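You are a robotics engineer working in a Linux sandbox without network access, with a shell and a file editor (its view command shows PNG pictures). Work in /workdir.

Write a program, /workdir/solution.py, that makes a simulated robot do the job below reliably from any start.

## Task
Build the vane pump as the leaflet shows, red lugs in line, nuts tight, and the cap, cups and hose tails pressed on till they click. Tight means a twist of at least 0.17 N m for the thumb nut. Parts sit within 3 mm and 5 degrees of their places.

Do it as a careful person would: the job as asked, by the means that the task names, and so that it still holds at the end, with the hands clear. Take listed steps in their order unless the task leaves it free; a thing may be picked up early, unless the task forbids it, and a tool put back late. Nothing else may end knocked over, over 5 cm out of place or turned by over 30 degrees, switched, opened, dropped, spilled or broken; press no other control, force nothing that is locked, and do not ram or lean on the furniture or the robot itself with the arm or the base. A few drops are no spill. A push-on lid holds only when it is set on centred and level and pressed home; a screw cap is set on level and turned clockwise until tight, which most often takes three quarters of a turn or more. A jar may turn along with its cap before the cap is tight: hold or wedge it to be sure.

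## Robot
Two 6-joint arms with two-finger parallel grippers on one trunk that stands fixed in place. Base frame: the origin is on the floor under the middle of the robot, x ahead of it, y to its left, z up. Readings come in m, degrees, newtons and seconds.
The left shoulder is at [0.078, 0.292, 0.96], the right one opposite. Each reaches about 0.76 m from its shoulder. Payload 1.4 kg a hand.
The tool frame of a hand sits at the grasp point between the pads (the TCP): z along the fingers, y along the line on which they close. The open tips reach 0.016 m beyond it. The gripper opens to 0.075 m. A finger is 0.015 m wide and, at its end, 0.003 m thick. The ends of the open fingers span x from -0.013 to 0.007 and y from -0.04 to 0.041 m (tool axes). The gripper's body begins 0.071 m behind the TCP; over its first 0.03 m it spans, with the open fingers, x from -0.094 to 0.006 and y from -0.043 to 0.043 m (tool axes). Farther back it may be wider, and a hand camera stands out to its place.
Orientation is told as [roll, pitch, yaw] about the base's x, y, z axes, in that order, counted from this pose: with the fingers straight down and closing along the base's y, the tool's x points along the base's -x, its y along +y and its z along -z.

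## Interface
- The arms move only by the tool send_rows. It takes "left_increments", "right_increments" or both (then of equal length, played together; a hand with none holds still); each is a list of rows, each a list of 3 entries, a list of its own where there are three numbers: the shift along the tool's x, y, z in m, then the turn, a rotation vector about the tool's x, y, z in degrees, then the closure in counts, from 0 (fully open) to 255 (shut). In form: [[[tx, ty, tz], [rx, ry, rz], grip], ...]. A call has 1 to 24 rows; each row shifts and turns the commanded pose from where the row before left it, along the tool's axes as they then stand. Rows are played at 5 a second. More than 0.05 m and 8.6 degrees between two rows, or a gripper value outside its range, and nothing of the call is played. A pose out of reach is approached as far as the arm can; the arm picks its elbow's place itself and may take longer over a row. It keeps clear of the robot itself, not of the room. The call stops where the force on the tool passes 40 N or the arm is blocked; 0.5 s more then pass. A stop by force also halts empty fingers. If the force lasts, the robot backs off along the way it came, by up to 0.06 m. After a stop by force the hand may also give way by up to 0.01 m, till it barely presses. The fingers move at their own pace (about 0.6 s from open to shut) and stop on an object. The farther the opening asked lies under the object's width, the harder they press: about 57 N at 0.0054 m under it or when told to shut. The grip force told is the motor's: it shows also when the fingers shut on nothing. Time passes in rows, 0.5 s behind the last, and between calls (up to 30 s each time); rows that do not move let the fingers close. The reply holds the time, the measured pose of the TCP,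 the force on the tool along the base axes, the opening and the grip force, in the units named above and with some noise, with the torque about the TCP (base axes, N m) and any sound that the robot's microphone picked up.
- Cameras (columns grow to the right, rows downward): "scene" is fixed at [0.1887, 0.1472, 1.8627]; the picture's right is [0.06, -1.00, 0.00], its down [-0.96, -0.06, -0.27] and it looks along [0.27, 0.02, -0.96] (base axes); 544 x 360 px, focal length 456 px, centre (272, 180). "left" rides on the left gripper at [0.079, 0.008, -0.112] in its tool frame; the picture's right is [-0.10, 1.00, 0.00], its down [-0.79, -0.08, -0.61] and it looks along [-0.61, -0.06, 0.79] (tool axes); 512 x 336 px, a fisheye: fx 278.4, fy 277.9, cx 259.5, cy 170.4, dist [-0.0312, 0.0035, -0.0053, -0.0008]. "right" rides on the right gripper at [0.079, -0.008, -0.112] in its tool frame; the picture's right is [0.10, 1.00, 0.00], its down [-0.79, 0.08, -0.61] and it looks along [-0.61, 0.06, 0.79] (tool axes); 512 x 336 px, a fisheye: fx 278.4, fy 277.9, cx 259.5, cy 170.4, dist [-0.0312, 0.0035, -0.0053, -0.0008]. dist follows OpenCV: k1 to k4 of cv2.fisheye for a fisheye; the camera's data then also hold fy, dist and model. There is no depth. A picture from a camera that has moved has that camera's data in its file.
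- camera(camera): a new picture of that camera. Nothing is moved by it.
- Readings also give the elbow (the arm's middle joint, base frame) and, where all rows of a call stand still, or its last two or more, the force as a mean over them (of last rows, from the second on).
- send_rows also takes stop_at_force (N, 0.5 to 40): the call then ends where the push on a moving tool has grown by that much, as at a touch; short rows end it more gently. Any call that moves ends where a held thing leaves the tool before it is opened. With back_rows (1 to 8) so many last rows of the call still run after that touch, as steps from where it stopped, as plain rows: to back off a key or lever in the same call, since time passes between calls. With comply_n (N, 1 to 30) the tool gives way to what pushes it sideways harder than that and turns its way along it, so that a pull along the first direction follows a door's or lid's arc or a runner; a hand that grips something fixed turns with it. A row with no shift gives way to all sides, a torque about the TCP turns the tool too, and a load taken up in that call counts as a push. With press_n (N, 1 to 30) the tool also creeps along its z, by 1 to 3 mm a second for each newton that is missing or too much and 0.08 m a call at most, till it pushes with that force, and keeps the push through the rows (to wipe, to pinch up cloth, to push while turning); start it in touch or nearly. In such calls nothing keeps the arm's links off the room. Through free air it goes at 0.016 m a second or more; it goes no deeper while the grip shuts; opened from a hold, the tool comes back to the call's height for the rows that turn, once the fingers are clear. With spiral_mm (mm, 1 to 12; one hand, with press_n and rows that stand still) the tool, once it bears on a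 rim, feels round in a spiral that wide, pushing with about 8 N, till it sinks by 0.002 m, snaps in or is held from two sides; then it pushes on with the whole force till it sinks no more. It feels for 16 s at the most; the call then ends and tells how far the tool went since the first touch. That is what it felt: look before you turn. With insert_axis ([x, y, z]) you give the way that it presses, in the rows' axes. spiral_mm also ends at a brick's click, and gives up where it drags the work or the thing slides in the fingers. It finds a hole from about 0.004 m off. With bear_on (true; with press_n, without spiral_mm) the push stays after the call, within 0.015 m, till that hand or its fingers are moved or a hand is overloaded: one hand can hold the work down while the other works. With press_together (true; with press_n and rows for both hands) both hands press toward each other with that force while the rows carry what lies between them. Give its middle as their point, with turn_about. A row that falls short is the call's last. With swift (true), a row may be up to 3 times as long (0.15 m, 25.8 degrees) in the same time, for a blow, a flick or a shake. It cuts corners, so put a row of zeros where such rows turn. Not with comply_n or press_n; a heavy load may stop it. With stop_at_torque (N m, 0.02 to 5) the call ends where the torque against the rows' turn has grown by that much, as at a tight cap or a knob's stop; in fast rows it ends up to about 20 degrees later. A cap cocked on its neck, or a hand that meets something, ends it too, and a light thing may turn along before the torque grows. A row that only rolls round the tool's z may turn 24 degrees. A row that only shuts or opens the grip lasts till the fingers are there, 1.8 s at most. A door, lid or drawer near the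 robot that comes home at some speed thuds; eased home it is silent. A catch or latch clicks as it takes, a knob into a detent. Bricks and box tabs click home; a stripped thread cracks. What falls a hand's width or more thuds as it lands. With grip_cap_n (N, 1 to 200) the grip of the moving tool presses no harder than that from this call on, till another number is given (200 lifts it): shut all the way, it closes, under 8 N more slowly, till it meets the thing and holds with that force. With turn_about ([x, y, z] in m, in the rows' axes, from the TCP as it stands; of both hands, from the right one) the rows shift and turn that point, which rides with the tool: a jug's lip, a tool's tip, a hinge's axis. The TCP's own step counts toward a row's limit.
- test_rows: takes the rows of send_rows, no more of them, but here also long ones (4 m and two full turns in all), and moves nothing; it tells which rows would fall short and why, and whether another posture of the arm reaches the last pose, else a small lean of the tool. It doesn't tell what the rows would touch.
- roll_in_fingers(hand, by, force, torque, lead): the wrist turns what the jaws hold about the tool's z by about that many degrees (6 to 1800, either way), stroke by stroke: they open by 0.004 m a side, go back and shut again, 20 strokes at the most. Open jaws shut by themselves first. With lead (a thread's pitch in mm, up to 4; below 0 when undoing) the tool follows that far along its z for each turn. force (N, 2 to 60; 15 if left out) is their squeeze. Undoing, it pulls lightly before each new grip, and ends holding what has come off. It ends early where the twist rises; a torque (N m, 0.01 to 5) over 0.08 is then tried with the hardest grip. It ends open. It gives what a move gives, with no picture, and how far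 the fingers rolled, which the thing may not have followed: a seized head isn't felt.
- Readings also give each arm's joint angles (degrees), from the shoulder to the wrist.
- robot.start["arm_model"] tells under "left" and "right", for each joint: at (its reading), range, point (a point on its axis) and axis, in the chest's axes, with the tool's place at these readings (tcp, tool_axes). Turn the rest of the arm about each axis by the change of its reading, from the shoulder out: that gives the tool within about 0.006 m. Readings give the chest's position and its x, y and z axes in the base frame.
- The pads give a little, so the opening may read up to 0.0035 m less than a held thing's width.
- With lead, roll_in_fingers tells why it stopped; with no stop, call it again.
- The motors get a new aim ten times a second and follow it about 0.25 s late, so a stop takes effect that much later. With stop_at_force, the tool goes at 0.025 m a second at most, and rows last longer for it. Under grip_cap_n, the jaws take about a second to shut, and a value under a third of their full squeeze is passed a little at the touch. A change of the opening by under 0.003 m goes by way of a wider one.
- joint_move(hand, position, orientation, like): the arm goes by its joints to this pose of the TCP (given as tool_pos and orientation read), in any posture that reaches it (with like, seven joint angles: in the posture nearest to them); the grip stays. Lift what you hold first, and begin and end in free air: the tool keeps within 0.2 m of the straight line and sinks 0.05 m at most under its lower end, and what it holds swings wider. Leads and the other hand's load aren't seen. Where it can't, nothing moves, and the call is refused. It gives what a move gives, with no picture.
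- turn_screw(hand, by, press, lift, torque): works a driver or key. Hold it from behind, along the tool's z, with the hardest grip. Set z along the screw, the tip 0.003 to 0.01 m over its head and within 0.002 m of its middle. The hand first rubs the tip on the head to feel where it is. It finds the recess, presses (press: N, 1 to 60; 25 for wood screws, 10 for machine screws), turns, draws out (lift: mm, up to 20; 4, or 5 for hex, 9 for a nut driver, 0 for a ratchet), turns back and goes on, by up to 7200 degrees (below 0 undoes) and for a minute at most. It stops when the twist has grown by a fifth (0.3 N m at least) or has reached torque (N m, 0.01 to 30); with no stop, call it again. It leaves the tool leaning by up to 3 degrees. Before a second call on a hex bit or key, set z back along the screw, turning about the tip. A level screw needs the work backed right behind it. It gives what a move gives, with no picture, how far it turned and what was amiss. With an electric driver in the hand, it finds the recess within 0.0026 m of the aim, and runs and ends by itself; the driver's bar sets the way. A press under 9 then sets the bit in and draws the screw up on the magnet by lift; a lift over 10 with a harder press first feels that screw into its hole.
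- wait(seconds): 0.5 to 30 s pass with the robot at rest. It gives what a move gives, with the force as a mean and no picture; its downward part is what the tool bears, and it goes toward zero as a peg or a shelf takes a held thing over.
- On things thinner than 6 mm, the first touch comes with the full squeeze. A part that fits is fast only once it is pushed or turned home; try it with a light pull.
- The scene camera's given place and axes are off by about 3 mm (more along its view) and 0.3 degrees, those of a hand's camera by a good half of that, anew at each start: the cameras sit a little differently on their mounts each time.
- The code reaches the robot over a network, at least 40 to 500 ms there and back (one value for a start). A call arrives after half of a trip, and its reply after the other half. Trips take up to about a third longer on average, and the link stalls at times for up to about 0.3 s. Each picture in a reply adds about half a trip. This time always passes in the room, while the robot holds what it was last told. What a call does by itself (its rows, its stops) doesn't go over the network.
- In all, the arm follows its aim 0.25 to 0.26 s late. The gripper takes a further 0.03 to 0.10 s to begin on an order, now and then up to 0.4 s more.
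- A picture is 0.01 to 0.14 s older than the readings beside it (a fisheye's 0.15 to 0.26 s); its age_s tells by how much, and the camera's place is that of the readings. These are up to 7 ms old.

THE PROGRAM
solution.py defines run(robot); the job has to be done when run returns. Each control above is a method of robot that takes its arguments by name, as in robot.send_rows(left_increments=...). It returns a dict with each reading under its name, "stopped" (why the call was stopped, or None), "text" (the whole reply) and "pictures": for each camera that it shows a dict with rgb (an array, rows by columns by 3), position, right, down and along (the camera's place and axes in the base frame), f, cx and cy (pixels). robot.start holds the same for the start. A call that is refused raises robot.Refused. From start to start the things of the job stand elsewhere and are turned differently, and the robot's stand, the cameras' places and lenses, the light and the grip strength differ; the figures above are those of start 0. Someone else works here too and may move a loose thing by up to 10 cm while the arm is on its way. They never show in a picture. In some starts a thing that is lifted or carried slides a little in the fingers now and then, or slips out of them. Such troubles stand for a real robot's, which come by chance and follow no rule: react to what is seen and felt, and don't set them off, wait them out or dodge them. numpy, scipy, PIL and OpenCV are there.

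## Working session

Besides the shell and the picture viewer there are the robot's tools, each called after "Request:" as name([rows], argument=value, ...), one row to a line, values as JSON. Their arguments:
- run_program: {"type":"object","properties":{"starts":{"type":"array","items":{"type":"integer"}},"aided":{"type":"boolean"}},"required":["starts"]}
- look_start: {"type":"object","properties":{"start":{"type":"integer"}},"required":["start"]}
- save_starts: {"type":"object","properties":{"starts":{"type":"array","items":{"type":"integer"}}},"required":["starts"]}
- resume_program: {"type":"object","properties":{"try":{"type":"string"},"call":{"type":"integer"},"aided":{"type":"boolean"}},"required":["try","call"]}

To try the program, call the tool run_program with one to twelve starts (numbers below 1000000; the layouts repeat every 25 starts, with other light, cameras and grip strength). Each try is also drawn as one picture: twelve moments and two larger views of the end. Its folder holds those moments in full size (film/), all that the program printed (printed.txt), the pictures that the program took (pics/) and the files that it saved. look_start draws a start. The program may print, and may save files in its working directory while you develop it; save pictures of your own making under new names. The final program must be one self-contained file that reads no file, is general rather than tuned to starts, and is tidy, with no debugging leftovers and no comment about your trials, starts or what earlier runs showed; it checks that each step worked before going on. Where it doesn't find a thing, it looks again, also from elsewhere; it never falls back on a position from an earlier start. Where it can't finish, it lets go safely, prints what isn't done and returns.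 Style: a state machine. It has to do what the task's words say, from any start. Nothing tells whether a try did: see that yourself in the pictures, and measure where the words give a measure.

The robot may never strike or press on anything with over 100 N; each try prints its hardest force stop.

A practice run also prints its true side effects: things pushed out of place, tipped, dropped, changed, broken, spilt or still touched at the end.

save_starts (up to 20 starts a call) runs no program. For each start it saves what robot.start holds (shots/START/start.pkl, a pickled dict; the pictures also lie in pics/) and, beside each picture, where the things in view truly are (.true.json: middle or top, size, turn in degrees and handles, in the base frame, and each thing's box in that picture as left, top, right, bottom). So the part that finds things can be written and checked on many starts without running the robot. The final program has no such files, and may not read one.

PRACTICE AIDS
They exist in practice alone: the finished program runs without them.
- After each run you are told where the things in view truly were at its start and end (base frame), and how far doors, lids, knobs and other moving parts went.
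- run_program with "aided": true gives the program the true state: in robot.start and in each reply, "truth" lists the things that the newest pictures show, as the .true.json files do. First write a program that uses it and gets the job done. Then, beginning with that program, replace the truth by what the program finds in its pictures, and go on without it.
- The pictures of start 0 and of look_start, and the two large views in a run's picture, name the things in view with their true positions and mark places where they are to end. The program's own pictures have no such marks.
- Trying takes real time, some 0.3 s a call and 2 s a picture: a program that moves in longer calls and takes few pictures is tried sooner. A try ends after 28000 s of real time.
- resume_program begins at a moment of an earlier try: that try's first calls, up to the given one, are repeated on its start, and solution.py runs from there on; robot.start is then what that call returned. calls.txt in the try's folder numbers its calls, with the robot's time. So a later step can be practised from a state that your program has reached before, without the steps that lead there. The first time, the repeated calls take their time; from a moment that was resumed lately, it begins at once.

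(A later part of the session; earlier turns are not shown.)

```bash
cd /workdir; cat src/20_arm.py
```

```text
# ---------------------------------------------------------------- the arm's geometry

SIGN = {"left": 1, "right": -1}
UPPER_ARM, FOREARM, WRIST, ELBOW_BEND = 0.264, 0.2523, 0.0738, 13.75
WRIST_TO_TCP = np.array([0.044, 0.0, 0.1665])
FINGERS_DOWN = np.diag([-1.0, 1.0, -1.0])
LOWEST = np.array([-140.0, -80.0, 25.0, -86.0, 5.0, -115.0])
HIGHEST = np.array([140.0, 112.0, 168.0, 86.0, 175.0, 115.0])
COMMANDABLE = np.array([[-146.0, -86.0, 23.0, -87.5, 3.0, -117.5], [170.0, 116.0, 173.0, 87.5, 177.0, 117.5]])
STIFFNESS = np.array([80.0, 80.0, 80.0, 10.0, 10.0, 10.0])
STRETCHED = 42.0
CRUISE = TABLE + 0.18
TALLEST_PART = 45


def arm_axis(side):
    return np.array([0.06, 0.3 * SIGN[side], 0.96])


def tool_pose(side, q):
    """The TCP's pose for six joint angles."""
    s = SIGN[side]
    slopes = np.radians([q[1], q[1] + q[2] - ELBOW_BEND, q[1] + q[2] + q[3]])
    links = np.array([UPPER_ARM, FOREARM, WRIST])
    swivel = turn("z", -s * q[0])
    R = swivel @ turn("y", sum(q[1:4]) - 180) @ turn("x", s * (q[4] - 90)) @ turn("z", s * q[5]) @ FINGERS_DOWN
    wrist = swivel @ [0.02 + links @ np.sin(slopes), 0, links @ np.cos(slopes)]
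    return pose(arm_axis(side) + wrist + R @ WRIST_TO_TCP, R)


def joint_angles(side, T, least_bend=LOWEST[2] - 3):
    """Joint angles for one or many poses; where the elbow would be bent less than this, the hand falls short."""
    s = SIGN[side]
    wrist = T[..., :3, 3] - T[..., :3, :3] @ WRIST_TO_TCP - arm_axis(side)
    swivel = np.arctan2(wrist[..., 1], wrist[..., 0])
    R, c, n = T[..., :3, :3] @ FINGERS_DOWN, np.cos(swivel)[..., None], np.sin(swivel)[..., None]
    out, across = c * R[..., 0, :] + n * R[..., 1, :], c * R[..., 1, :] - n * R[..., 0, :]
    slope = np.arctan2(out[..., 2], R[..., 2, 2]) + math.pi
    r = np.hypot(wrist[..., 0], wrist[..., 1]) - 0.02 - WRIST * np.sin(slope)
    z = wrist[..., 2] - WRIST * np.cos(slope)
    squares, product = UPPER_ARM ** 2 + FOREARM ** 2, 2 * UPPER_ARM * FOREARM
    r = np.minimum(r, np.sqrt(np.abs(squares + product * math.cos(math.radians(least_bend - ELBOW_BEND)) - z * z)))
    elbow = np.arccos(np.clip((r * r + z * z - squares) / product, -1, 1))
    shoulder = np.arctan2(r, z) - np.arctan2(FOREARM * np.sin(elbow), UPPER_ARM + FOREARM * np.cos(elbow))
    q = np.stack([-s * swivel, shoulder, elbow, slope - shoulder - elbow,
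                  -s * np.arcsin(np.clip(across[..., 2], -1, 1)), s * np.arctan2(across[..., 0], across[..., 1])], -1)
    return np.degrees(q) + [0, 0, ELBOW_BEND, -ELBOW_BEND, 90, 0]


# What makes the tool lie off its reading: the joints' offsets (0-5) and sag (6-8) in degrees, the shift (9-11, mm)
# and tilt (12-13) of the arm's foot, and the errors in mm of the hand's length (14) and of the links (15-18).
USUAL_FLAWS = np.array([0, -0.2, -0.3, 0, 0, 0, 0.6, 0.8, 1.0, 3, 0, -1.5, 0, -0.55, -3, -1.3, -1.3, 0.5, 0])
FLAW_SIZES = np.array([0.7, 0.5, 0.6, 3, 2, 2, 0.2, 0.3, 0.3, 3, 3, 3, 0.3, 0.35, 3, 2.5, 2.5, 2.5, 2.5])
WORKING_POSTURE = np.array([8.0, 9.0, 100.0, 71.0, 90.0, 8.0])


def foot_shift(side, flaws):
    """The readings are zeroed so that the joints' offsets hardly move the tool in a working posture."""
    offsets = flaws[:6] - USUAL_FLAWS[:6]
    return flaws[9:12] * MM + (tool_pose(side, WORKING_POSTURE) - tool_pose(side, WORKING_POSTURE + offsets))[:3, 3]


def flawed_pose(side, q, flaws):
    slopes = np.radians([q[1], q[1] + q[2] - ELBOW_BEND, q[1] + q[2] + q[3]])
    loads = np.cumsum((np.sin(slopes) * [0.8, 0.5, 0.27])[::-1])[::-1]
    T = tool_pose(side, q + flaws[:6] + np.r_[0, flaws[6:9] * loads, 0, 0])
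    links = turn("z", -SIGN[side] * q[0]) @ [flaws[15:18] @ np.sin(slopes), flaws[18], flaws[15:18] @ np.cos(slopes)]
    T = shifted(T, foot_shift(side, flaws) + (links + T[:3, 2] * flaws[14]) * MM)
    return turned_about(T, turn("x", flaws[12]) @ turn("y", flaws[13]), arm_axis(side))


def strain_for(side, q, push):
    """How far the soft joints must be aimed beyond q for the tool to exert this torque and force."""
    T = tool_pose(side, q)
    rates = np.array([twist_between(T, tool_pose(side, q + step), T[:3, 3]) for step in 0.01 * np.eye(6)]) / 0.01
    return np.degrees(rates @ (push * np.repeat([1, math.degrees(MM)], 3)) / STIFFNESS)


def downward(newtons):
    return np.multiply.outer(newtons, [0, 0, 0, 0, 0, -1.0])


def joint_room(q):
    """Degrees left to the nearest joint limit."""
    return np.minimum(q - LOWEST, HIGHEST - q).min(-1)


def paced(start, path):
    """The same way in more rows where the elbow is nearly stretched, for the arm shakes if it moves fast there."""
    return [q for a, b in zip([start, *path], path) for q in np.linspace(
        a, b, 2 + int(abs(b[2] - a[2]) / np.interp(min(a[2], b[2]), [28, 48], [1.5, 8])))[1:]]


def hand_axes(yaw, lean):
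    """Tool axes with level closing line, the fingers leaning toward the heading yaw."""
    return turn("z", yaw) @ turn("y", -lean) @ FINGERS_DOWN


def grip_for(width):
    return 255 * (1 - width / 75)


def nominal_mount(side):
    angles = [-37.77, 0, 90 + 5.6 * SIGN[side]]
    return pose([0.0788, 0.00782 * SIGN[side], -0.1132], Rotation.from_euler("xyz", angles, degrees=True).as_matrix())


# The finger's corners as the hand camera sees them, in mm: x, distance from the inner face, z.
FINGER_TIP, FINGER_KINK, FINGER_SHOULDER = (7.53, 1.7, 11.27), (7.9, 6.2, -15.4), (8.08, 21.41, -52.13)
FINGER_BACK = (-6.43, 0, 16.38), (-45.76, 0, -42.97)
# The pads end square, this many mm beyond the TCP and to either side of it.
PAD_END, PAD_SIDE = 15.4, 6.5


def finger_points(corners, sign, width):
    return (np.array(corners, float) + [0, width / 2, 0]) * [1, sign, 1]


def finger_outline(width):
    """Edges of both fingers that stand out against the bench."""
    shape = Shape(2.5)
    for sign in (1, -1):
        tip, kink, shoulder, a, b = finger_points([FINGER_TIP, FINGER_KINK, FINGER_SHOULDER, *FINGER_BACK], sign, width)
        for start, end, inward in ((tip, kink, -sign), (kink, shoulder, -sign), (a, b, sign)):
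            shape.line(start + 0.1 * (end - start), start + 0.9 * (end - start), dark=(0, inward, 0))
        shape.line(tip - [0, 0.8 * sign, 0], tip - [0, 0.2 * sign, 0], 2.0, (0, 0, -1))
    return shape


def gripper_outlines(side, width):
    """Convex pieces of the gripper that cover part of its camera's picture, in mm."""
    for sign in (1, -1):
        yield finger_points([FINGER_TIP, FINGER_KINK, (8, 0, 11), (8, 0, -15), FINGER_BACK[0], (-27, 0, -15)], sign, width)
        yield finger_points([FINGER_KINK, FINGER_SHOULDER, (8, 0, -15), (-27, 0, -15), (6, 24, -64), (6, 0, -66),
                             (-62, 0, -66), (-30, 24, -70)], sign, width)
    for y in range(-42, 42, 14):
        yield np.array([(x, y + step, z) for x in (6, -90) for step in (0, 14) for z in (-74.5, -110)])
    for y in (-20, -1, 18):
        yield np.array([(x, (width / 2 - y - step) * SIGN[side], z)
                        for x in (6, -8) for step in (0, 19) for z in (-64, -76)])


# ---------------------------------------------------------------- one arm

class Interrupted(Exception):
    """A move was stopped by an unexpected touch or by the loss of what the hand held."""


class Arm:
    """Moves one arm by its true poses and takes its pictures."""

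    LAG = np.array([0.17, 0.6, 0.38, 0.22, 0.24, 0.2])
    SLIGHT = np.array([0.06, 0.15, 0.15, 0.2, 0.2, 0.3])
    USUAL_SAG = np.array([0, 0, -0.2, 0, 0, 0])

    def __init__(self, robot, side):
        self.robot, self.side = robot, side
        self.errors = USUAL_FLAWS
        self.mount = self.first_mount = nominal_mount(side)
        self.grip, self.wood = 0, np.zeros(3, np.float32)
        self.sag = self.strain = self.USUAL_SAG
        self.weight, self.load_point = 0.0, np.zeros(3)
        self.clicked = self.touched = self.shaken = False
        self.note(robot.start)
        self.aim = self.reading

    def note(self, reply):
        self.reply, self.stopped = reply, reply["stopped"]
        R = Rotation.from_euler("xyz", reply[self.side + "_orientation"], degrees=True).as_matrix()
        self.reading = pose(reply[self.side + "_tool_pos"], R @ FINGERS_DOWN)
        self.force = np.array(reply.get(self.side + "_mean force", reply[self.side + "_wrist_force"]))
        self.torque = np.array(reply[self.side + "_wrist_torque"])
        self.width = reply[self.side + "_gripper_width"] / MM
        self.squeeze = reply[self.side + "_grasp_force"]
        self.listen(reply)

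    def listen(self, reply):
        for sound in re.findall("snap|click|pop", " ".join(re.findall("(?m)^heard.*", reply["text"]))):
            self.clicked = sound != "pop"
        return reply

    def true_pose(self, reading, errors=None):
        q = joint_angles(self.side, reading)
        return flawed_pose(self.side, q, self.errors if errors is None else errors)

    @property
    def pose(self):
        return self.true_pose(self.reading)

    @property
    def joints(self):
        return joint_angles(self.side, self.reading)

    def rough_joints(self, T):
        """About what the joints must read for the tool to lie truly at one or many poses."""
        moved = shifted(T, -foot_shift(self.side, self.errors) - T[..., :3, 2] * self.errors[14] * MM)
        return joint_angles(self.side, moved) - self.errors[:6] - [0, 0.3, 0.6, 0, 0, 0]

    def joints_for(self, T):
        wanted = q = self.rough_joints(T)
        for _ in range(2):
            q = q + wanted - self.rough_joints(flawed_pose(self.side, q, self.errors))
        return q

    def picture(self):
        if self.shaken:
            self.note(self.robot.wait(seconds=2))
        self.shaken = False
        picture = Picture(self.listen(self.robot.camera(camera=self.side))["pictures"][self.side])
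        picture.reading = picture.eye @ inverse(nominal_mount(self.side))
        picture.arm = self
        self.place(picture)
        for piece in gripper_outlines(self.side, self.width):
            picture.hide(carry(picture.tool, piece * MM), 3)
        return picture

    def place(self, picture):
        picture.tool = self.true_pose(picture.reading)
        picture.eye, picture.wood = picture.tool @ self.mount, self.wood

    def find_mount(self, data):
        """Fits the camera's place on the hand to the open fingers in its picture."""
        picture, shape = Picture(data), finger_outline(self.width)
        picture.eye = self.mount
        loose = spread([0.15] * 3, [0.9, 0.9, 2.2], self.mount[:3, :3])
        start = best_shifts(picture, shape, np.eye(4), 8)[0][1]
        fit = Fit(picture, shape, np.eye(4), loose, self.mount[:3, 3], start, reach=8)
        fit = Fit(picture, shape, np.eye(4), loose, self.mount[:3, 3], fit.pose, reach=4)
        if fit.support > 0.6:
            self.mount = self.first_mount = inverse(fit.pose) @ self.mount
        return fit

    def play(self, aims, grip=None, **options):
        """Sends the commanded pose through these poses; ends early at a stop."""
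        self.grip = self.grip if grip is None else int(np.clip(round(grip), 0, 255))
        steps, last = [], self.aim
        for aim in aims:
            twist = twist_between(last, aim, last[:3, 3])
            count = max(1, math.ceil(max(np.linalg.norm(twist[:3]) / 8.4, np.linalg.norm(twist[3:]) / 49)))
            steps += [twisted(last, twist * (k + 1) / count, last[:3, 3]) for k in range(count)]
            last = aim
        for first in range(0, len(steps), 24):
            chain = [self.aim] + steps[first:first + 24]
            moves = [inverse(a) @ b for a, b in zip(chain, chain[1:])]
            rows = [[m[:3, 3].round(7).tolist(), np.degrees(to_rotvec(m[:3, :3])).round(5).tolist(), self.grip]
                    for m in moves]
            self.note(self.robot.send_rows(**{self.side + "_increments": rows}, **options))
            self.aim = chain[-1]
            if self.stopped or "out of reach" in self.reply["text"]:
                dbg("   !!", [line[:150] for line in self.reply["text"].splitlines() if not line.startswith(("left", "right", "chest", "time"))])
                self.anchor(self.aim_for(self.joints, np.zeros(6)))
                return False
        return True

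    def anchor(self, aim=None):
        """Sets the commanded pose outright, for it is lost at a stop and creeps while the hand works in touch."""
        self.aim, stopped = self.aim if aim is None else aim, self.stopped
        angles = Rotation.from_matrix(self.aim[:3, :3] @ FINGERS_DOWN).as_euler("xyz", degrees=True)
        try:
            self.note(self.robot.joint_move(hand=self.side, position=self.aim[:3, 3].tolist(), orientation=angles.tolist(),
                                            like=list(self.reply[self.side + "_joint angles"])))
        except self.robot.Refused:
            dbg("   !! anchor refused")
            if aim is not None:
                self.aim = self.reading
        self.stopped = stopped

    def aim_for(self, q, push, lead=0.0):
        """The pose to command for the joints to read q while the tool bears its load and exerts this push."""
        T = tool_pose(self.side, q)
        push = push + np.r_[np.cross(T[:3, :3] @ self.load_point, UP), UP] * self.weight
        self.strain = self.sag + (strain_for(self.side, q, push) if push.any() else 0)
        return tool_pose(self.side, np.clip(q + lead + self.strain, *COMMANDABLE))

    def reach(self, path, rest=3, grip=None, pushes=None, grip_first=False, **options):
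        """Follows joint angles as they shall read, leading each joint by its friction.

        In touch with something, pushes gives the torque and force that the tool shall exert, in all rows or each."""
        held, aims, free = self.joints, [self.aim] * grip_first, pushes is None
        lead = np.clip(joint_angles(self.side, self.aim) - self.strain - held, -self.LAG, self.LAG)
        if free:
            path = paced(held, path)
            bends = np.array([held, *path])[:, 2]
            self.shaken |= bends.min() < STRETCHED - 6 and np.ptp(bends) > 5
        for q, push in zip(path, np.broadcast_to(np.zeros(6) if free else pushes, (len(path), 6))):
            moving = np.abs(q - held) > self.SLIGHT
            lead, held = np.where(moving, np.sign(q - held) * self.LAG, lead), np.where(moving, q, held)
            aims.append(self.aim_for(q, push, lead))
        done = self.play(aims + aims[-1:] * rest, grip, **options)
        self.touched |= not free
        if free and self.stopped:
            raise Interrupted(self.stopped)
        if done and free and rest >= 2:
            self.sag = np.clip(self.sag + (path[-1] - self.joints) * [0, 0.3, 0.3, 0.3, 0.2, 0], -2, 2)
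        return done

    def line(self, T, pace=20.0):
        """Joint angles along the straight way to T, pace mm a row at the most."""
        start = self.pose
        twist = twist_between(start, T, start[:3, 3])
        count = max(1, math.ceil(max(np.linalg.norm(twist[:3]) * 3, np.linalg.norm(twist[3:])) / pace))
        return [self.joints_for(twisted(start, twist * (k + 1) / count, start[:3, 3])) for k in range(count)]

    def move(self, T, pace=20.0, **options):
        return self.reach(self.line(T, pace), **options)

    def miss(self, T):
        """How far the tool lies from T, in mm."""
        return (self.pose - T)[:3, 3] / MM

    def settle(self, T, tolerance, tries=3):
        """Goes straight to T and corrects until the tool lies within so many mm of it."""
        beyond = np.zeros(3)
        for _ in range(tries):
            self.move(shifted(T, beyond), 10, rest=2)
            dbg("     settle", self.miss(T))
            if np.linalg.norm(self.miss(T)) < tolerance:
                return True
            beyond -= 0.3 * np.clip(self.miss(T), -4, 4) * MM
        return False

    def rise(self, height, **options):
        """Goes up by so many mm, as straight as the joints allow."""
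        start, z = self.joints, self.reading[2, 3]
        heights = z + np.linspace(0, height, math.ceil(height / 10) + 1)[1:] * MM
        return self.reach([self.raised(start, h, LOWEST[2]) for h in heights], **options)

    def ease(self):
        """Takes all strain off the joints, so that the tool stays where it is."""
        return self.play([self.aim_for(self.joints, np.zeros(6))])

    def open_to(self, width, **options):
        return self.play([self.aim], grip_for(width), **options)

    def raised(self, q, height, least_bend=STRETCHED):
        """The posture with the TCP at least this high, as nearly over its place as the joints allow."""
        T = tool_pose(self.side, q)
        if T[2, 3] >= height:
            return q
        return np.clip(joint_angles(self.side, shifted(T, UP * (height - T[2, 3])), min(q[2], least_bend)), LOWEST, HIGHEST)

    def climb(self, q, height):
        z = tool_pose(self.side, q)[2, 3]
        return [self.raised(q, h) for h in np.linspace(z, height, math.ceil(max(height - z, 0) / 0.02) + 1)]

    def travel(self, T, relief=None, load=np.zeros((0, 3)), **options):
        """Goes up, across and down to T, high enough for the hand and the points of its load to clear the relief."""
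        if self.touched:
            self.touched = False
            self.anchor()
        start, end = self.joints, self.joints_for(T)
        count = math.ceil(max(np.abs(end - start).max() / 6, math.dist(self.pose[:3, 3], T[:3, 3]) / 0.035, 1))
        across, heights = np.linspace(start, end, count + 1), np.full(count + 1, CRUISE)
        if relief:
            poses = np.array([flawed_pose(self.side, q, self.errors) for q in np.linspace(start, end, 4 * count + 1)])
            points = np.r_[hand_points(self.side, round(max(self.width, options.get("opening", 0)))), load]
            lowest = (poses[:, 2, :3] @ points.T).min(1) + poses[:, 2, 3]
            depths = np.maximum(relief.depths(poses, points)[-1], (TABLE - lowest) / MM + TALLEST_PART)
            needed = np.pad(poses[:, 2, 3] + (depths + 15) * MM + self.reading[2, 3] - self.pose[2, 3], 4, "edge")
            needed = np.array([needed[4 * k:4 * k + 9].max() for k in range(count + 1)])
            heights = np.minimum(np.maximum.accumulate(needed), np.maximum.accumulate(needed[::-1])[::-1])
        self.sag = self.sag + (self.USUAL_SAG - self.sag) * min(count / 12, 0.6)
        ascent = self.climb(start, heights[0])[1:]
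        if "opening" in options:
            if ascent:
                self.reach(ascent, 0)
            ascent, options["grip"] = [], grip_for(options.pop("opening"))
        path = [self.raised(q, height) for q, height in zip(across[1:-1], heights[1:])]
        return self.reach(ascent + path + self.climb(end, heights[-1])[::-1], **options)

    def park(self, relief=None):
        place = pose([0.27, 0.37 * SIGN[self.side], 1.0], hand_axes(10 * SIGN[self.side], 10))
        if np.linalg.norm(self.miss(place)) > 30:
            self.travel(place, relief, rest=0, opening=0)
```

```bash
cd /workdir; cat src/30_parts.py src/35_seats.py
```

```text
# ---------------------------------------------------------------- the pump and its parts, in mm

DECK, HOUSING, BOLT_CIRCLE, SHAFT_X, WING = 17.4, 51.2, 41.5, -3.5, 88.0
PORT_X, POST_X, POST_SEAT, POST_TOP, STUD_TOP, SHAFT_TOP = -37.5, 14.5, 29.5, 52.0, 98.4, 105.4
STUDS = [flat(a)[:2] * BOLT_CIRCLE for a in (0, 120, 240)]
DOWELS = [flat(a)[:2] * BOLT_CIRCLE for a in (60, -60)]
LUG = rectangle(-55.7, -49.5, -5.8, 5.8)


def at(x, y, z, yaw=0.0):
    return pose(np.array([x, y, z]) * MM, turn("z", yaw))


def base_shape():
    shape = Shape(2.5).prism(rectangle(-65.4, 58.2, -114.8, 114.8), 0, DECK, 0, 0, 0)
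    for z in (0, DECK):
        for a, b in (((-65.4, -104), (-65.4, 104)), ((58.2, -104), (58.2, 104)),
                     ((-56, 114.8), (48, 114.8)), ((-56, -114.8), (48, -114.8))):
            shape.line((*a, z), (*b, z))
    shape.cylinder(0, 0, 52, DECK, HOUSING, side=0).prism(rectangle(-55.5, -51.5, -5.8, 5.8), DECK, 50.2)
    for y in (WING, -WING):
        shape.circle(PORT_X, y, 5.1, DECK, dark=1).outline(rectangle(-62.5, -50, y - 13.1, y + 13.1), DECK)
        shape.cylinder(POST_X, y, 19.9, DECK, 23.4, side=0).cylinder(POST_X, y, 13.6, 23.4, POST_SEAT, side=0)
        shape.cylinder(POST_X, y, 3.75, POST_SEAT, POST_TOP, foot=0)
    for hole in DOWELS:
        shape.circle(*hole, 3.9, HOUSING, dark=1)
    for stud in STUDS:
        shape.cylinder(*stud, 2.85, HOUSING, STUD_TOP, foot=0)
    shape.prism(rectangle(SHAFT_X - 5.3, SHAFT_X + 5.3, -5.3, 5.3), HOUSING, 78.2)
    return shape.cylinder(SHAFT_X, 0, 4.9, 78.2, SHAFT_TOP, foot=0)


def lathe(steps, upper_bore=0.0, lower_bore=0.0):
    """Each step is a radius between two heights, and the bevel of its upper edge where it has one."""
    shape = Shape(1.5)
    for r, z0, z1, bevel in ((*step, 0)[:4] for step in steps):
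        shape.cylinder(0, 0, r, z0, z1 - bevel, 0.3 if bevel else 1)
        if bevel:
            shape.cylinder(0, 0, r - bevel, z1 - bevel, z1, 0.8, 0, 0)
    for bore, z in ((upper_bore, steps[-1][2] - 0.01), (lower_bore, 0.01)):
        if bore:
            shape.circle(0, 0, bore, z, dark=1)
    return shape


def tube(inner, outer, z0, z1):
    return Shape().cylinder(0, 0, outer, z0, z1, bore=(0, 0, inner))


def rotor_shape():
    shape = Shape(2).cylinder(0, 0, 28.5, 0, 30).outline(rectangle(-5.6, 5.6, -5.6, 5.6), 30, dark=1)
    for R in (turn("z", a) for a in range(0, 360, 90)):
        shape.line(R @ [11.1, -2.8, 30], R @ [11.1, 2.8, 30], 1, R[:, 0])
        for sign in (1, -1):
            shape.line(R @ [11.1, 2.8 * sign, 30], R @ [28, 2.8 * sign, 30], 1, -sign * R[:, 1])
    return shape


def ring_shape():
    shape = Shape(2.5).cylinder(0, 0, 50, 0, 30, bore=(0, 0, 33)).circle(0, 0, 33, 30).circle(0, 0, 33, 0, 0.5)
    for holes, r in ((STUDS, 3.4), (DOWELS, 4.4)):
        for hole in holes:
            shape.circle(*hole, r, 30, dark=1)
    return shape.prism(LUG, 0, 29.3)


def plate_shape():
    shape = Shape(2.5).cylinder(0, 0, 50, 0, 8).cylinder(SHAFT_X, 0, 18.6, 8, 19.7).circle(SHAFT_X, 0, 15.7, 19.7)
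    for hole in STUDS:
        shape.circle(*hole, 3.2, 8, dark=1)
    return shape.prism(LUG, 0, 7.3)


BASE = base_shape()


# Each paint spans two hues (bluer, greener and brighter than the wood), give or take some blueness.
PAINTS = {"wood": ((0.03, 0.0, 0.35), (-0.12, 0.01, -0.7), 0.12), "steel": ((0.48, -0.04, 0.7), (0.36, -0.03, -0.1), 0.11),
          "iron": ((0.53, -0.04, -0.4), (0.25, -0.02, -1.2), 0.12), "black": ((0.46, -0.04, -0.5), (0.2, -0.02, -1.7), 0.14),
          "felt": ((0.28, 0.0, 0.55), (0.26, 0.0, 0.2), 0.055), "brass": ((-0.3, 0.2, 0.5), (-0.9, 0.3, -0.7), 0.18),
          "orange": ((-0.75, 0.2, 0.25), (-1.1, 0.3, -0.5), 0.12), "blue": ((0.9, -0.14, -0.4), (1.3, -0.17, -0.8), 0.2),
          "red": ((-0.4, -0.33, -0.45), (-0.75, -0.38, -1.1), 0.2), "seal": ((-0.1, -0.13, -0.1), (-0.4, -0.2, -0.5), 0.12)}


def paint_share(hues, paint):
    """For each of these hues, how likely it is to be this paint rather than wood or something else."""
    def likelihood(lit, shaded, leeway):
        scale = np.float32([1 / leeway, 16, 4])
        span, away = (np.float32(shaded) - np.float32(lit)) * scale, (hues - np.float32(lit)) * scale
        away -= np.clip(away @ span / (span @ span), 0, 1)[..., None] * span
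        return np.exp(-0.5 * np.einsum("...i,...i", away, away))

    own = likelihood(*PAINTS[paint])
    return own / (own + 0.1 + (0 if paint == "wood" else likelihood(*PAINTS["wood"])))


# Where a part is gripped: on the middle of the pads, or, to draw it near from afar, at their very ends.
PAD, *TIPS = np.array([[-1.0, 0.0, 7.0], [-1.0, 0.0, 10.5], [-3.5, 0.0, 13.0], [-6.5, 0.0, 15.4]]) * MM


class Kind:
    """A sort of part.

    A grip is a point between the pads, the fingers' heading and the width there.
    marks pairs paints with the shapes that bear them; the first is the one to look for.
    push gives the height at which the fingertips can bear on it, if that is not its top, and their opening."""

    def __init__(self, name, shape, marks, grips, period=0, flips=False, tumbles=True, weight=0.3, push=(None, 0)):
        self.name, self.shape, self.period, self.weight = name, shape, period, weight
        self.flips, self.tumbles = flips, tumbles
        marks = [(paint, region or shape) for paint, region in marks]
        self.paint, self.painted = marks[0]
        self.squeeze = 35.0 if weight < 1 else 55.0
        self.points = np.concatenate(list(shape.pieces()))
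        self.height, self.radius = self.points[:, 2].max(), np.hypot(*self.points[:, :2].T).max()
        self.middle, self.shoulder, self.spread_to_push = UP * self.height / 2, push[0] or self.height / MM, push[1]
        over = pose(UP * self.height, turn("y", 180))
        turns = [pose(R=turn("z", a)) for a in range(0, 360, period or 15)]
        self.symmetries = np.array(turns + [over @ T for T in turns if flips])
        self.rests = [np.eye(4)] + [over] * (tumbles and not flips)
        if tumbles:
            centre = next(marks[0][1].pieces())[:, 2].mean()
            self.rests.append(pose([0, centre, self.points[:, 1].max()], turn("x", 90)))
            self.rests += [pose([-centre, 0, self.points[:, 0].max()], turn("y", 90))] * bool(period)
        self.skins = [[(paint, region.upper_side(rest)) for paint, region in marks] for rest in self.rests]
        slants = [(0, lean, PAD) for lean in (range(-170, 181, 10) if tumbles else range(-30, 41, 10))]
        slants += itertools.product((-5, 0, 5) if grips[0][2] > 2 * self.radius / MM / 3 else (0,), np.arange(45, 58, 2.5), [PAD])
        slants += itertools.product([0], (52, 54, 56, 57, 58, 59, 60, 61), TIPS)
        self.grasps = np.array([pose(np.array(point) * MM, hand_axes(yaw + aside, lean)) @ pose(-pad)
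                                for point, yaw, _ in grips for aside, lean, pad in slants])
        self.widths = np.repeat([width for _, _, width in grips], len(slants))
        self.shallow = np.tile([math.dist(pad, PAD) / MM * 0.7 for _, _, pad in slants], len(grips))

    def like_rest(self, T):
        """Of the poses in which the part looks as at T, the one that is nearest to one of its rests."""
        return max(T @ self.symmetries, key=lambda like: max(rest[2, :3] @ like[2, :3] for rest in self.rests))


def round_kind(name, shape, mark, grips, **options):
    return Kind(name, shape, [mark], [((0, 0, height), 0, width) for height, width in grips], **options)


DOWEL = round_kind("dowel pin", lathe([(3.9, 0, 28)]), ("steel", None), [(23, 7.8)], flips=True)
NUT = round_kind("thumb nut", lathe([(5.9, 0, 12.2), (10.8, 12.2, 23.6)], 3.1, 3.1), ("brass", tube(3, 11, 12.2, 24)),
                 [(19, 22), (3, 11.8)])
FILTER = round_kind("felt filter", lathe([(10.9, 0, 25.5)], 4.4, 4.4), ("felt", tube(4.4, 11, 0, 26)), [(20, 22)],
                    flips=True, push=(None, 10))
CAP = round_kind("bearing cap", lathe([(22.4, 0, 22, 1.4), (11, 22, 35, 1.4)], 0, 19), ("black", None), [(32, 22)])
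CUP = round_kind("filter cup", lathe([(17.4, 0, 41, 2.5)], 0, 14), ("orange", None), [(30, 35)], push=(None, 6))
BLUE_TAIL, RED_TAIL = (round_kind(colour + " hose tail", lathe([(4.8, 0, 12), (9.8, 12, 26, 1.2), (4.1, 26, 43)], 2.6, 2.6),
                                  (colour, tube(4.4, 10, 12, 26)), [(26.5, 20)], push=(26, 11)) for colour in ("blue", "red"))
BEARING = round_kind("ball bearing", lathe([(15, 0, 8.3)], 5.1).circle(0, 0, 12.3, 8.3).circle(0, 0, 7.75, 8.3),
                     ("seal", tube(7.4, 12.6, 0, 8.6)), [(12, 30)], tumbles=False, push=(None, 16))
VANE = Kind("carbon vane", Shape(1.5).prism(rectangle(-8.4, 8.4, -2.4, 2.4), 0, 29), [("black", None)],
            [((x, 0, 26), 0, 4.8) for x in (0, -4, 4)] + [((0, 0, 25), 90, 16.8)], 180, flips=True)
ROTOR = Kind("slotted rotor", rotor_shape(), [("iron", tube(8, 28.5, 0, 30))],
             [((0, 0, 23), yaw, 57) for yaw in range(0, 90, 15)], 90, tumbles=False, weight=4.7, push=(None, 30))
RING = Kind("cylinder ring", ring_shape(), [("steel", tube(33, 50, 0, 30)), ("red", Shape().prism(LUG, 20, 29.3))],
            [((*flat(a)[:2] * BOLT_CIRCLE, 22), a + side, 17) for a in range(0, 360, 15) if abs(a - 180) > 15
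             for side in (90, -90)], 360, tumbles=False, weight=3.5, push=(None, 73))
PLATE = Kind("end plate", plate_shape(), [("steel", tube(8, 50, 0, 8)), ("red", Shape().prism(LUG, 0, 7.3))],
             [((SHAFT_X, 0, 18.5), yaw, 37.2) for yaw in range(0, 360, 15)], 360, tumbles=False, weight=1.8,
             push=(None, 31))


class Stand:
    """A wooden block that holds parts ready in its sockets."""

    TOP = 17

    def __init__(self, width, length, sockets, holes=(), pegs=()):
        self.shape = Shape(2.5).prism(rectangle(-width / 2, width / 2, -length / 2, length / 2), 0, self.TOP)
        self.half, self.sockets = np.array([width, length]) / 2 * MM, sockets
        for x, y, r in holes:
            self.shape.circle(x, y, r, self.TOP, 2.0, dark=1)
            self.sockets += [(kind, at(x, y, 4.5)) for kind in (DOWEL, BLUE_TAIL, RED_TAIL)]
        for peg in pegs:
            self.shape.cylinder(*peg, 2.4, self.TOP, 27, 0, 0, 0)


HOLDER = Stand(36, 135.4, [(VANE, at(0, y, 8)) for y in (-48, -16, 16, 48)])
RACK = Stand(83.6, 196, [], [(22, 78, 4.4), (22, 34, 4.4), (22, -18, 5.1), (22, -70, 5.1)], [(-22, 70), (-22, 14), (-22, -42)])


# ---------------------------------------------------------------- the steps of the leaflet

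class Seat:
    """A part's place on the pump and the way into it.

    On its way down the part has to find an opening at each of the heights in mouths; a peg goes into a hole, any
    other part over a post. It lands short mm beside the opening, tilted about a pivot with one of the headings in lows
    as its lowest side, is drawn on with drag times its downward push, and may be wiggled about the upright by twist
    degrees. Where the fingers cannot follow, it glides the last drop mm. Then it lies loose, or a thread or a click
    holds it. Before all that it hovers so many mm over the first opening."""

    def __init__(self, kind, place, mouths, tilt, short, drop, peg=False, hold=None, twist=0, pivots=None, lows=None,
                 drag=0.7, hover=18):
        self.kind, self.place, self.tilt, self.short, self.drop, self.drag = kind, place, tilt, short, drop, drag
        self.mouths = [mouth - place[2, 3] / MM for mouth in mouths]
        self.hover = self.mouths[0] + hover
        self.peg, self.hold, self.twist, self.pivots, self.lows = peg, hold, twist, pivots or [place[:2, 3] / MM], lows


LID = HOUSING + 30
ROTOR_SEAT = Seat(ROTOR, at(SHAFT_X, 0, HOUSING), [SHAFT_TOP], 6, 4, 12, twist=5)
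SEATS = [
    *(Seat(DOWEL, at(*hole, 39.4), [HOUSING], 8, 4, 6, peg=True) for hole in DOWELS),
    ROTOR_SEAT,
    Seat(RING, at(0, 0, HOUSING), [STUD_TOP], 6, 3, 20, twist=3, pivots=STUDS, lows=[0, 120, 240]),
    *(Seat(VANE, at(SHAFT_X, 0, HOUSING, a) @ at(19.8, 0, 0), [LID], 8, 3, 20, peg=True, twist=2, lows=[a + 125, a - 125],
           hover=31) for a in (0, 90, 180, 270)),
    Seat(PLATE, at(0, 0, LID), [SHAFT_TOP], 5, 3, 5, twist=3, pivots=[(SHAFT_X, 0)]),
    *(Seat(NUT, at(*stud, LID + 8), [STUD_TOP], 8, 2.5, 5, hold="thread") for stud in STUDS),
    Seat(BEARING, at(SHAFT_X, 0, LID + 15), [SHAFT_TOP], 6, 4, 6),
    Seat(CAP, at(SHAFT_X, 0, LID + 8), [LID + 19.7], 6, 4, 0, hold="click"),
    *(Seat(FILTER, at(POST_X, y, POST_SEAT + 1.7), [POST_TOP], 8, 3.5, 8, drag=1.0) for y in (WING, -WING)),
    *(Seat(CUP, at(POST_X, y, 23.4), [POST_SEAT + 27.2, POST_SEAT], 4, 2, 0, hold="click") for y in (WING, -WING)),
    Seat(BLUE_TAIL, at(PORT_X, WING, 5.4), [DECK], 8, 4.5, 0, peg=True, hold="click"),
    Seat(RED_TAIL, at(PORT_X, -WING, 5.4), [DECK], 8, 4.5, 0, peg=True, hold="click"),
]
```

```bash
cd /workdir; cat src/47_things.py src/00_head.py src/90_dbg.py
```

```text
# ---------------------------------------------------------------- finding the parts

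class Thing:
    """A loose part where it was seen last, and how well it was seen."""

    def __init__(self, kind, T, score=0.0):
        self.kind, self.pose, self.score = kind, T, score

    @property
    def middle(self):
        return carry(self.pose, self.kind.middle)

    @property
    def rest(self):
        """Which of its kind's ways to rest it is nearest to."""
        return int(np.argmax([rest[2, :3] @ self.pose[2, :3] for rest in self.kind.rests]))

    @property
    def solid(self):
        return self.kind.shape, self.pose

    def overlaps(self, other):
        return math.dist(self.middle[:2], other.middle[:2]) < 0.8 * (self.kind.radius + other.kind.radius) + 3 * MM

    def spread(self, slide, yaw):
        """Covariance of its pose as it rests, about its middle."""
        turns = self.kind.period or abs(self.pose[2, 2]) < 0.5
        return spread([0.3, 0.3, yaw if turns else 0.01], [slide, slide, min(slide, 1.5)])

    def settled(self, T):
        """The same part, level, where this pose puts it."""
        yaw = math.degrees(to_rotvec(T[:3, :3] @ self.pose[:3, :3].T)[2])
        turned = turned_about(self.pose, turn("z", yaw), self.middle)
        return Thing(self.kind, shifted(turned, carry(T, self.kind.middle) - self.middle), self.score)


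def paint_at(picture, pixels, paint):
    return float(paint_share(picture.hues_of(read(picture.rgb, pixels[None])), paint).mean()) if len(pixels) else 0.0


def paint_match(picture, thing, blockers=()):
    """How well the part shows its colours, on its upper side or else on its flank; None where it is mostly hidden."""
    eye, kind = picture.eye[:3, 3], thing.kind
    own_eye = carry(inverse(thing.pose), eye)

    def match(paint, skin):
        points = carry(thing.pose, skin)
        shown = picture.shows(picture.project(points)) & ~kind.shape.hides(skin, own_eye, -MM)
        for shape, T in blockers:
            shown &= ~shape.hides(carry(inverse(T), points), carry(inverse(T), eye))
        return [paint_at(picture, picture.project(points[shown]), paint)] if shown.mean() > 0.3 else []

    main, *others = (match(*mark) for mark in kind.skins[thing.rest])
    for _, _, r, z0, z1, *_ in kind.painted.rounds[:1] if kind.tumbles and thing.rest == 0 else ():
        main += match(kind.paint, np.array([flat(heading(own_eye) + a) * r + UP * z for a in range(-40, 41, 20)
                                            for z in np.linspace(z0, z1, 6)[1:-1]]))
    return max(main) * (0.7 + 0.3 * min(sum(others, []), default=max(main))) if main else None


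def paint_beyond(picture, thing):
    """How much of what lies just outside the part's outline has its colour too."""
    hull = cv2.convexHull(np.float32(picture.project(carry(thing.pose, thing.kind.points))))[:, 0]
    ahead = np.roll(hull, -1, 0) - hull
    weights = np.cumsum(np.linalg.norm(ahead, axis=1))
    sides = np.searchsorted(weights, (np.arange(32) + 0.5) / 32 * weights[-1])
    pixels = hull[sides] + ahead[sides] / 2 + 3 * unit(ahead[sides])[:, ::-1] * [1, -1]
    return paint_at(picture, pixels[picture.shows(pixels)], thing.kind.paint)


def near(solids, point, reach=0.2):
    return [(shape, T) for shape, T in solids if math.dist(T[:2, 3], point[:2]) < reach]


def glimpse(picture, thing, slide, yaw, blockers=()):
    """Looks for a part within some mm and degrees of its expected pose: the part as seen and the fit."""
    shape, middle = thing.kind.shape, thing.middle
    reach = round(2 * slide * MM * picture.focal[0] / math.dist(picture.eye[:3, 3], middle))
    starts = [T for _, T in best_shifts(picture, shape, thing.pose, reach, blockers, 2)] if reach > 3 else [None]
    found = []
    for start in starts:
        fit = Fit(picture, shape, thing.pose, thing.spread(slide, yaw), middle, start, blockers)
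        seen = thing.settled(fit.pose)
        seen.score = fit.support * (paint_match(picture, seen, blockers) or 0.0) ** 0.5
        found.append((seen, fit))
    return max(found, key=lambda entry: entry[0].score - 0.02 * entry[1].surprise)


def height_seen(picture, seat, pump, blockers):
    """How many mm over its seat a part shows, and how clearly."""
    found, goal = [], pump @ seat.place
    for height in np.arange(0, seat.mouths[0] + 3, 2.5):
        thing = Thing(seat.kind, shifted(goal, UP * height * MM))
        fit = Fit(picture, seat.kind.shape, thing.pose, spread([0.7, 0.7, 1], [0.4, 0.4, 1]), thing.middle, None, blockers, 3)
        paint = paint_match(picture, Thing(seat.kind, fit.pose), blockers)
        found.append((fit.support * (0.5 if paint is None else paint ** 0.5), (fit.pose - goal)[2, 3] / MM))
    dbg("   heights", " ".join("%.1f:%.2f" % each[::-1] for each in found))
    return max(found)[::-1]


def peaks_of(score, apart, least, count):
    """The cells of a map's highest peaks."""
    size = 2 * round(apart * MM / CELL) + 1
    cells = np.argwhere((score >= cv2.dilate(score, np.ones((size, size)))) & (score > least))
    return [tuple(cell) for cell in cells[np.argsort(-score[tuple(cells.T)])][:count]]


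class Overview:
    """What several pictures together show at each of some heights over the bench."""

    HEIGHTS = np.array([8, 17, 27, 37])

    def __init__(self, pictures, tall=()):
        self.pictures = pictures
        self.paints = np.zeros((len(self.HEIGHTS), *BENCH.shape[:2], len(PAINTS)), np.float32)
        self.edges = np.zeros((*BENCH.shape[:2], 2), np.float32)
        self.weights = np.zeros(self.paints.shape[:3], np.float32)
        for picture in map(copy.copy, pictures):
            hues = picture.hues_of(cv2.GaussianBlur(picture.rgb, (0, 0), 0.7))
            shares = np.stack([paint_share(hues, paint) for paint in PAINTS], -1)
            for shape, T in tall:
                for piece in shape.pieces():
                    picture.hide(carry(T, piece), 1)
            for k, height in enumerate(self.HEIGHTS):
                points = BENCH + np.float32(UP * height * MM)
                pixels = cv2.resize(np.float32(picture.project(cv2.resize(points, None, fx=0.25, fy=0.25))), BENCH.shape[1::-1])
                weight = picture.shows(pixels) * np.float32(0.01 / ((points - picture.eye[:3, 3]) ** 2).sum(-1) ** 2)
                self.paints[k] += cv2.remap(shares, pixels, None, cv2.INTER_LINEAR) * weight[..., None]
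                self.weights[k] += weight
                if height == Stand.TOP:
                    self.edges += edge_field(read(picture.tones, pixels), 0.05) * cv2.erode(weight, None)[..., None]
        self.paints /= self.weights[..., None] + 1e-4
        self.edges /= self.weights[list(self.HEIGHTS).index(Stand.TOP), ..., None] + 1e-4
        self.bare = self.plane("wood", 0) > 0.55

    def views_of(self, point, count):
        """The nearest pictures that show this point."""
        showing = [picture for picture in self.pictures if picture.shows(picture.project(point))]
        return sorted(showing, key=lambda picture: math.dist(picture.eye[:3, 3], point))[:count]

    def plane(self, paint, height):
        return np.ascontiguousarray(self.paints[np.abs(self.HEIGHTS - height / MM).argmin(), ..., list(PAINTS).index(paint)])

    def stand(self, stand, where, before):
        """The pose of a wooden block in these cells, found by its upper edges and what it holds; else the one before."""
        points, runs, _, weights = (np.concatenate(column) for column in zip(*stand.shape.edges))
        top, guesses = np.abs(points[:, 2] - stand.TOP * MM) < 1e-6, []
        offsets = cells_around(np.linalg.norm(points, axis=1).max() / MM + 3)
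        wood = cv2.blur(self.plane("wood", stand.TOP * MM), (25, 25)) * where
        held = [(self.plane(kind.paint, T[2, 3] + 0.7 * kind.height), T[:3, 3]) for kind, T in stand.sockets]
        for R in (turn("z", yaw) for yaw in range(0, 180, 4)):
            kernel = np.zeros(offsets.shape, np.float32)
            cells = np.round((points[top] @ R.T)[:, :2] / CELL).astype(int) + len(offsets) // 2
            angles = 2 * np.arctan2(*(runs[top] @ R.T).T[1::-1])
            np.add.at(kernel, tuple(cells.T), np.stack([np.cos(angles), -np.sin(angles)], 1) * weights[top, None])
            score = sum(cv2.filter2D(self.edges[..., k], -1, kernel[..., k]) for k in (0, 1)) / weights[top].sum()
            for plane, place in held:
                score += np.roll(plane, -np.round((R @ place)[:2] / CELL).astype(int), (0, 1)) / len(held) / 2
            guesses += [(score[cell] * wood[cell], pose(BENCH[cell], R)) for cell in peaks_of(score * wood, 20, 0.1, 2)]
        found = []
        guesses = [T @ at(0, 0, 0, half) for _, T in sorted(guesses, key=lambda guess: -guess[0])[:5] for half in (0, 180)]
        for T in guesses + [before] * (before is not None):
            if fits := [Fit(picture, stand.shape, T, spread([0.3, 0.3, 3], [3, 3, 1.5])) for picture in self.views_of(T[:3, 3], 3)]:
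                found.append((np.mean([fit.support for fit in fits]) + 0.1 * (T is before),
                              max(fits, key=lambda fit: fit.support * fit.seen).pose))
        support, T = max(found, key=lambda entry: entry[0], default=(0, None))
        return on_table(T) if support > 0.45 else before

    def guesses(self, kind, stands, where, count):
        """Where a part of this kind may rest, by its colour: for each place, the part in its different turns."""
        floor = np.zeros(BENCH.shape[:2])
        for stand, T in stands:
            floor[(np.abs(carry(inverse(T), BENCH)[..., :2]) < stand.half).all(-1)] = stand.TOP * MM
            yield from ([Thing(kind, T @ place, 0.08)] for each, place in stand.sockets
                        if each is kind and where[cell_of((T @ place)[:3, 3])])
        distance = np.linalg.norm(cells_around(kind.radius / MM + 20), axis=-1)
        for rest, ((_, skin), *_) in zip(kind.rests, kind.skins):
            skin = carry(rest, skin)
            radii = np.hypot(*skin[:, :2].T) / MM
            inside = (distance <= min(radii.max(), kind.radius / MM) + 0.5) & (distance >= radii.min() - 2)
            outside = np.abs(distance - radii.max() - 9) < 4
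            score = sum((floor == level) * cv2.filter2D(self.plane(kind.paint, skin[:, 2].mean() + level), -1,
                                                        inside / inside.sum() - outside / outside.sum())
                        for level in np.unique(floor)) * where
            period = kind.period or (1 if rest[2, 2] ** 2 > 0.5 else 180 if kind.flips else 360)
            for cell in peaks_of(score, kind.radius / MM + 4, max(0.08, 0.4 * score.max()), count):
                yield [Thing(kind, pose(BENCH[cell] + UP * floor[cell], turn("z", yaw)) @ rest, 0.03 * rest[2, 2] ** 3)
                       for yaw in range(0, period, 12)]

    def judged(self, turns, blockers):
        """The best of these guesses at one part, refined and scored in the nearest pictures."""
        blockers, best = near(blockers, turns[0].middle), Thing(turns[0].kind, turns[0].pose)
        views = list(itertools.islice((picture for picture in self.views_of(best.middle, 8)
                                       if share_shown(picture, *best.solid) > 0.7
                                       and paint_match(picture, best, blockers) is not None), 3))
        if len(turns) > 1:
            turns.sort(key=lambda thing: -sum(best_shifts(picture, *thing.solid, 4)[0][0] * (paint_match(picture, thing) or 0)
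                                              for picture in views[:2]))
        for guess in turns[:2] if views else ():
            seen = [glimpse(picture, guess, 3, 6, blockers)[0] for picture in views]
            scores = [each.score * (1 - paint_beyond(picture, each)) for picture, each in zip(views, seen)]
            thing = seen[int(np.argmax(scores))]
            thing.score = float(np.mean(scores)) + guess.score
            best = max(best, thing, key=lambda each: each.score)
        return best

    def things(self, kinds, stands, solids, where):
        """Looks for one part of each kind listed, the large ones first; where tells how likely each cell is to hold any."""
        found = []
        for kind in sorted(set(kinds), key=lambda kind: (-kind.radius, kind.name)):
            guesses = self.guesses(kind, stands, where * ~covered([thing.solid for thing in found], 2), 2 * kinds.count(kind) + 4)
            own, judged = [], [self.judged(turns, solids) for turns in guesses]
            for thing in judged:
                thing.score -= 0.3 * (1 - where[cell_of(thing.middle)])
            for thing in sorted(judged, key=lambda thing: -thing.score):
                if thing.score > 0.3 and not any(thing.overlaps(other) for other in own):
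                    own.append(thing)
            found += own[:kinds.count(kind)]
            self.spare = getattr(self, "spare", []) + own[kinds.count(kind):]  # dbg
        return found


def cell_of(point):
    return tuple(np.clip(np.round((point - BENCH[0, 0])[:2] / CELL).astype(int), 0, np.array(BENCH.shape[:2]) - 1))


def widened(cells, margin):
    return cv2.distanceTransform(np.uint8(~cells), cv2.DIST_L2, 3) <= margin * MM / CELL


def covered(solids, margin):
    """The bench's cells within some mm of these solids."""
    cells = np.zeros(BENCH.shape[:2], np.uint8)
    for shape, T in solids:
        for piece in shape.pieces():
            corners = (carry(T, piece) - BENCH[0, 0])[:, 1::-1] / CELL
            cv2.fillConvexPoly(cells, cv2.convexHull(np.round(corners * 8).astype(np.int32)), 1, shift=3)
    return widened(cells > 0, margin)
"""Builds the vane pump of the leaflet with two arms, guided by the hand cameras."""
import collections
import copy
import enum
import functools
import itertools
import math
import re

import cv2
import numpy as np
from scipy.spatial.transform import Rotation

MM = 0.001
TABLE = 0.74
UP = np.array([0.0, 0.0, 1.0])


def dbg(*words, **options):  # dbg
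    print(*words, **options)  # dbg


import sys, time, pickle, traceback
np.set_printoptions(linewidth=250, suppress=True, precision=1)
cv2.setNumThreads(1)
SHOTS = []
import resource
def dbg_cpu(): return "cpu %.0f rss %d" % (time.process_time(), resource.getrusage(0).ru_maxrss >> 10)
def dbg_shot(p, items, tag):
    im = cv2.resize(p.rgb, None, fx=2, fy=2, interpolation=cv2.INTER_CUBIC)
    for sh, T in items:
        for u in p.project(carry(T, visible_edges(p, sh, T)[0])): cv2.circle(im, (int((u[0]+.5)*32), int((u[1]+.5)*32)), 9, (0, 255, 0), -1, cv2.LINE_AA, 4)
    cv2.putText(im, '%d %s' % (len(SHOTS), tag), (280, 30), 0, 0.8, (255, 255, 0), 2); cv2.imwrite('s%03d.jpg' % len(SHOTS), im[..., ::-1])
    d = {k: v for k, v in p.__dict__.items() if k not in ('arm', 'tones', 'rgb', 'free')}; d['free'] = np.packbits(p.free); d['png'] = cv2.imencode('.png', p.rgb)[1]
    pickle.dump(dict(pic=d, tag=tag, poses=[T for _, T in items], side=p.arm.side, width=p.arm.width, truth=JOB[0].robot.truth, fitted=len(JOB[0].bench.fitted) if JOB[0].bench else -1, pump=JOB[0].bench and JOB[0].bench.pump), open('s%03d.pkl' % len(SHOTS), 'wb'))
    print('     shot', len(SHOTS), tag); SHOTS.append(tag)
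def dbg_truth(job):
    kind = job.seat.kind; P = job.bench.pump @ job.seat.place; c = carry(P, kind.middle); L = [t for t in job.robot.truth if t['name'] == kind.name]
    if not L: return ''
    t = min(L, key=lambda t: math.dist(t['centre'], c))
    return 'TRUTH %s foot %.0f tilt %s yaw %s' % ((np.array(t['centre']) - c) / MM, (t['foot_top_z'][0] - TABLE) / MM, t['tilt'], t['yaw'])
def dbg_search(job, before):
    now = job.bench.things; f = lambda t: '%s(%d,%d,%d)r%d/%.2f' % (t.kind.name, *((t.middle - [0, 0, TABLE]) * 1e3), t.rest, t.score)
    same = lambda a, b: a.kind is b.kind and math.dist(a.middle, b.middle) < .012 and a.rest == b.rest
    print('   SEARCH', len(now), 'of', 20 - len(job.bench.fitted), 'gone', [f(a) for a in before if not any(same(a, b) for b in now)], 'new', [f(a) for a in now if not any(same(a, b) for b in before)])
    print('   truth', [(t['name'], np.round(np.array(t['centre']) * 1e3).tolist(), t['tilt']) for t in job.robot.seen if t['name'] == job.seat.kind.name][-8:])
class Tap:
    def __init__(s, robot): s.r = robot; s.start = robot.start; s.Refused = robot.Refused; s.truth = []; s.seen = []; s.n = 0; s.f = open('trace.txt', 'w', buffering=1)
    def __getattr__(s, n):
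        def f(**k):
            x = getattr(s.r, n)(**k); s.n += 1
            s.f.write('%d %s %s\n%s\n' % (s.n, n, {a: (len(b) if 'incr' in a else b) for a, b in k.items()}, '' if n == 'camera' else x['text']))
            for l in x['text'].splitlines():
                if l.startswith('heard'): print('   >>', l)
            if x.get('truth'): s.truth = x['truth']; s.seen = [t for t in s.seen if not any(t['name'] == u['name'] and math.dist(t['centre'], u['centre']) < .002 for u in s.truth)][-60:] + s.truth
            return x
        return f
JOB = []
def run(robot):
    out = sys.stdout; sys.stdout = open('log.txt', 'w', buffering=1); t = time.time()
    try:
        JOB.append(Job(Tap(robot))); JOB[0].run()
    except Exception:
        traceback.print_exc(file=sys.stdout); print(traceback.format_exc().splitlines()[-1], file=out)
    print('real %.0f' % (time.time() - t)); sys.stdout = out; print('fitted', JOB[0].bench and len(JOB[0].bench.fitted), 'calls', JOB[0].robot.n, 'real %.0f' % (time.time() - t))
```

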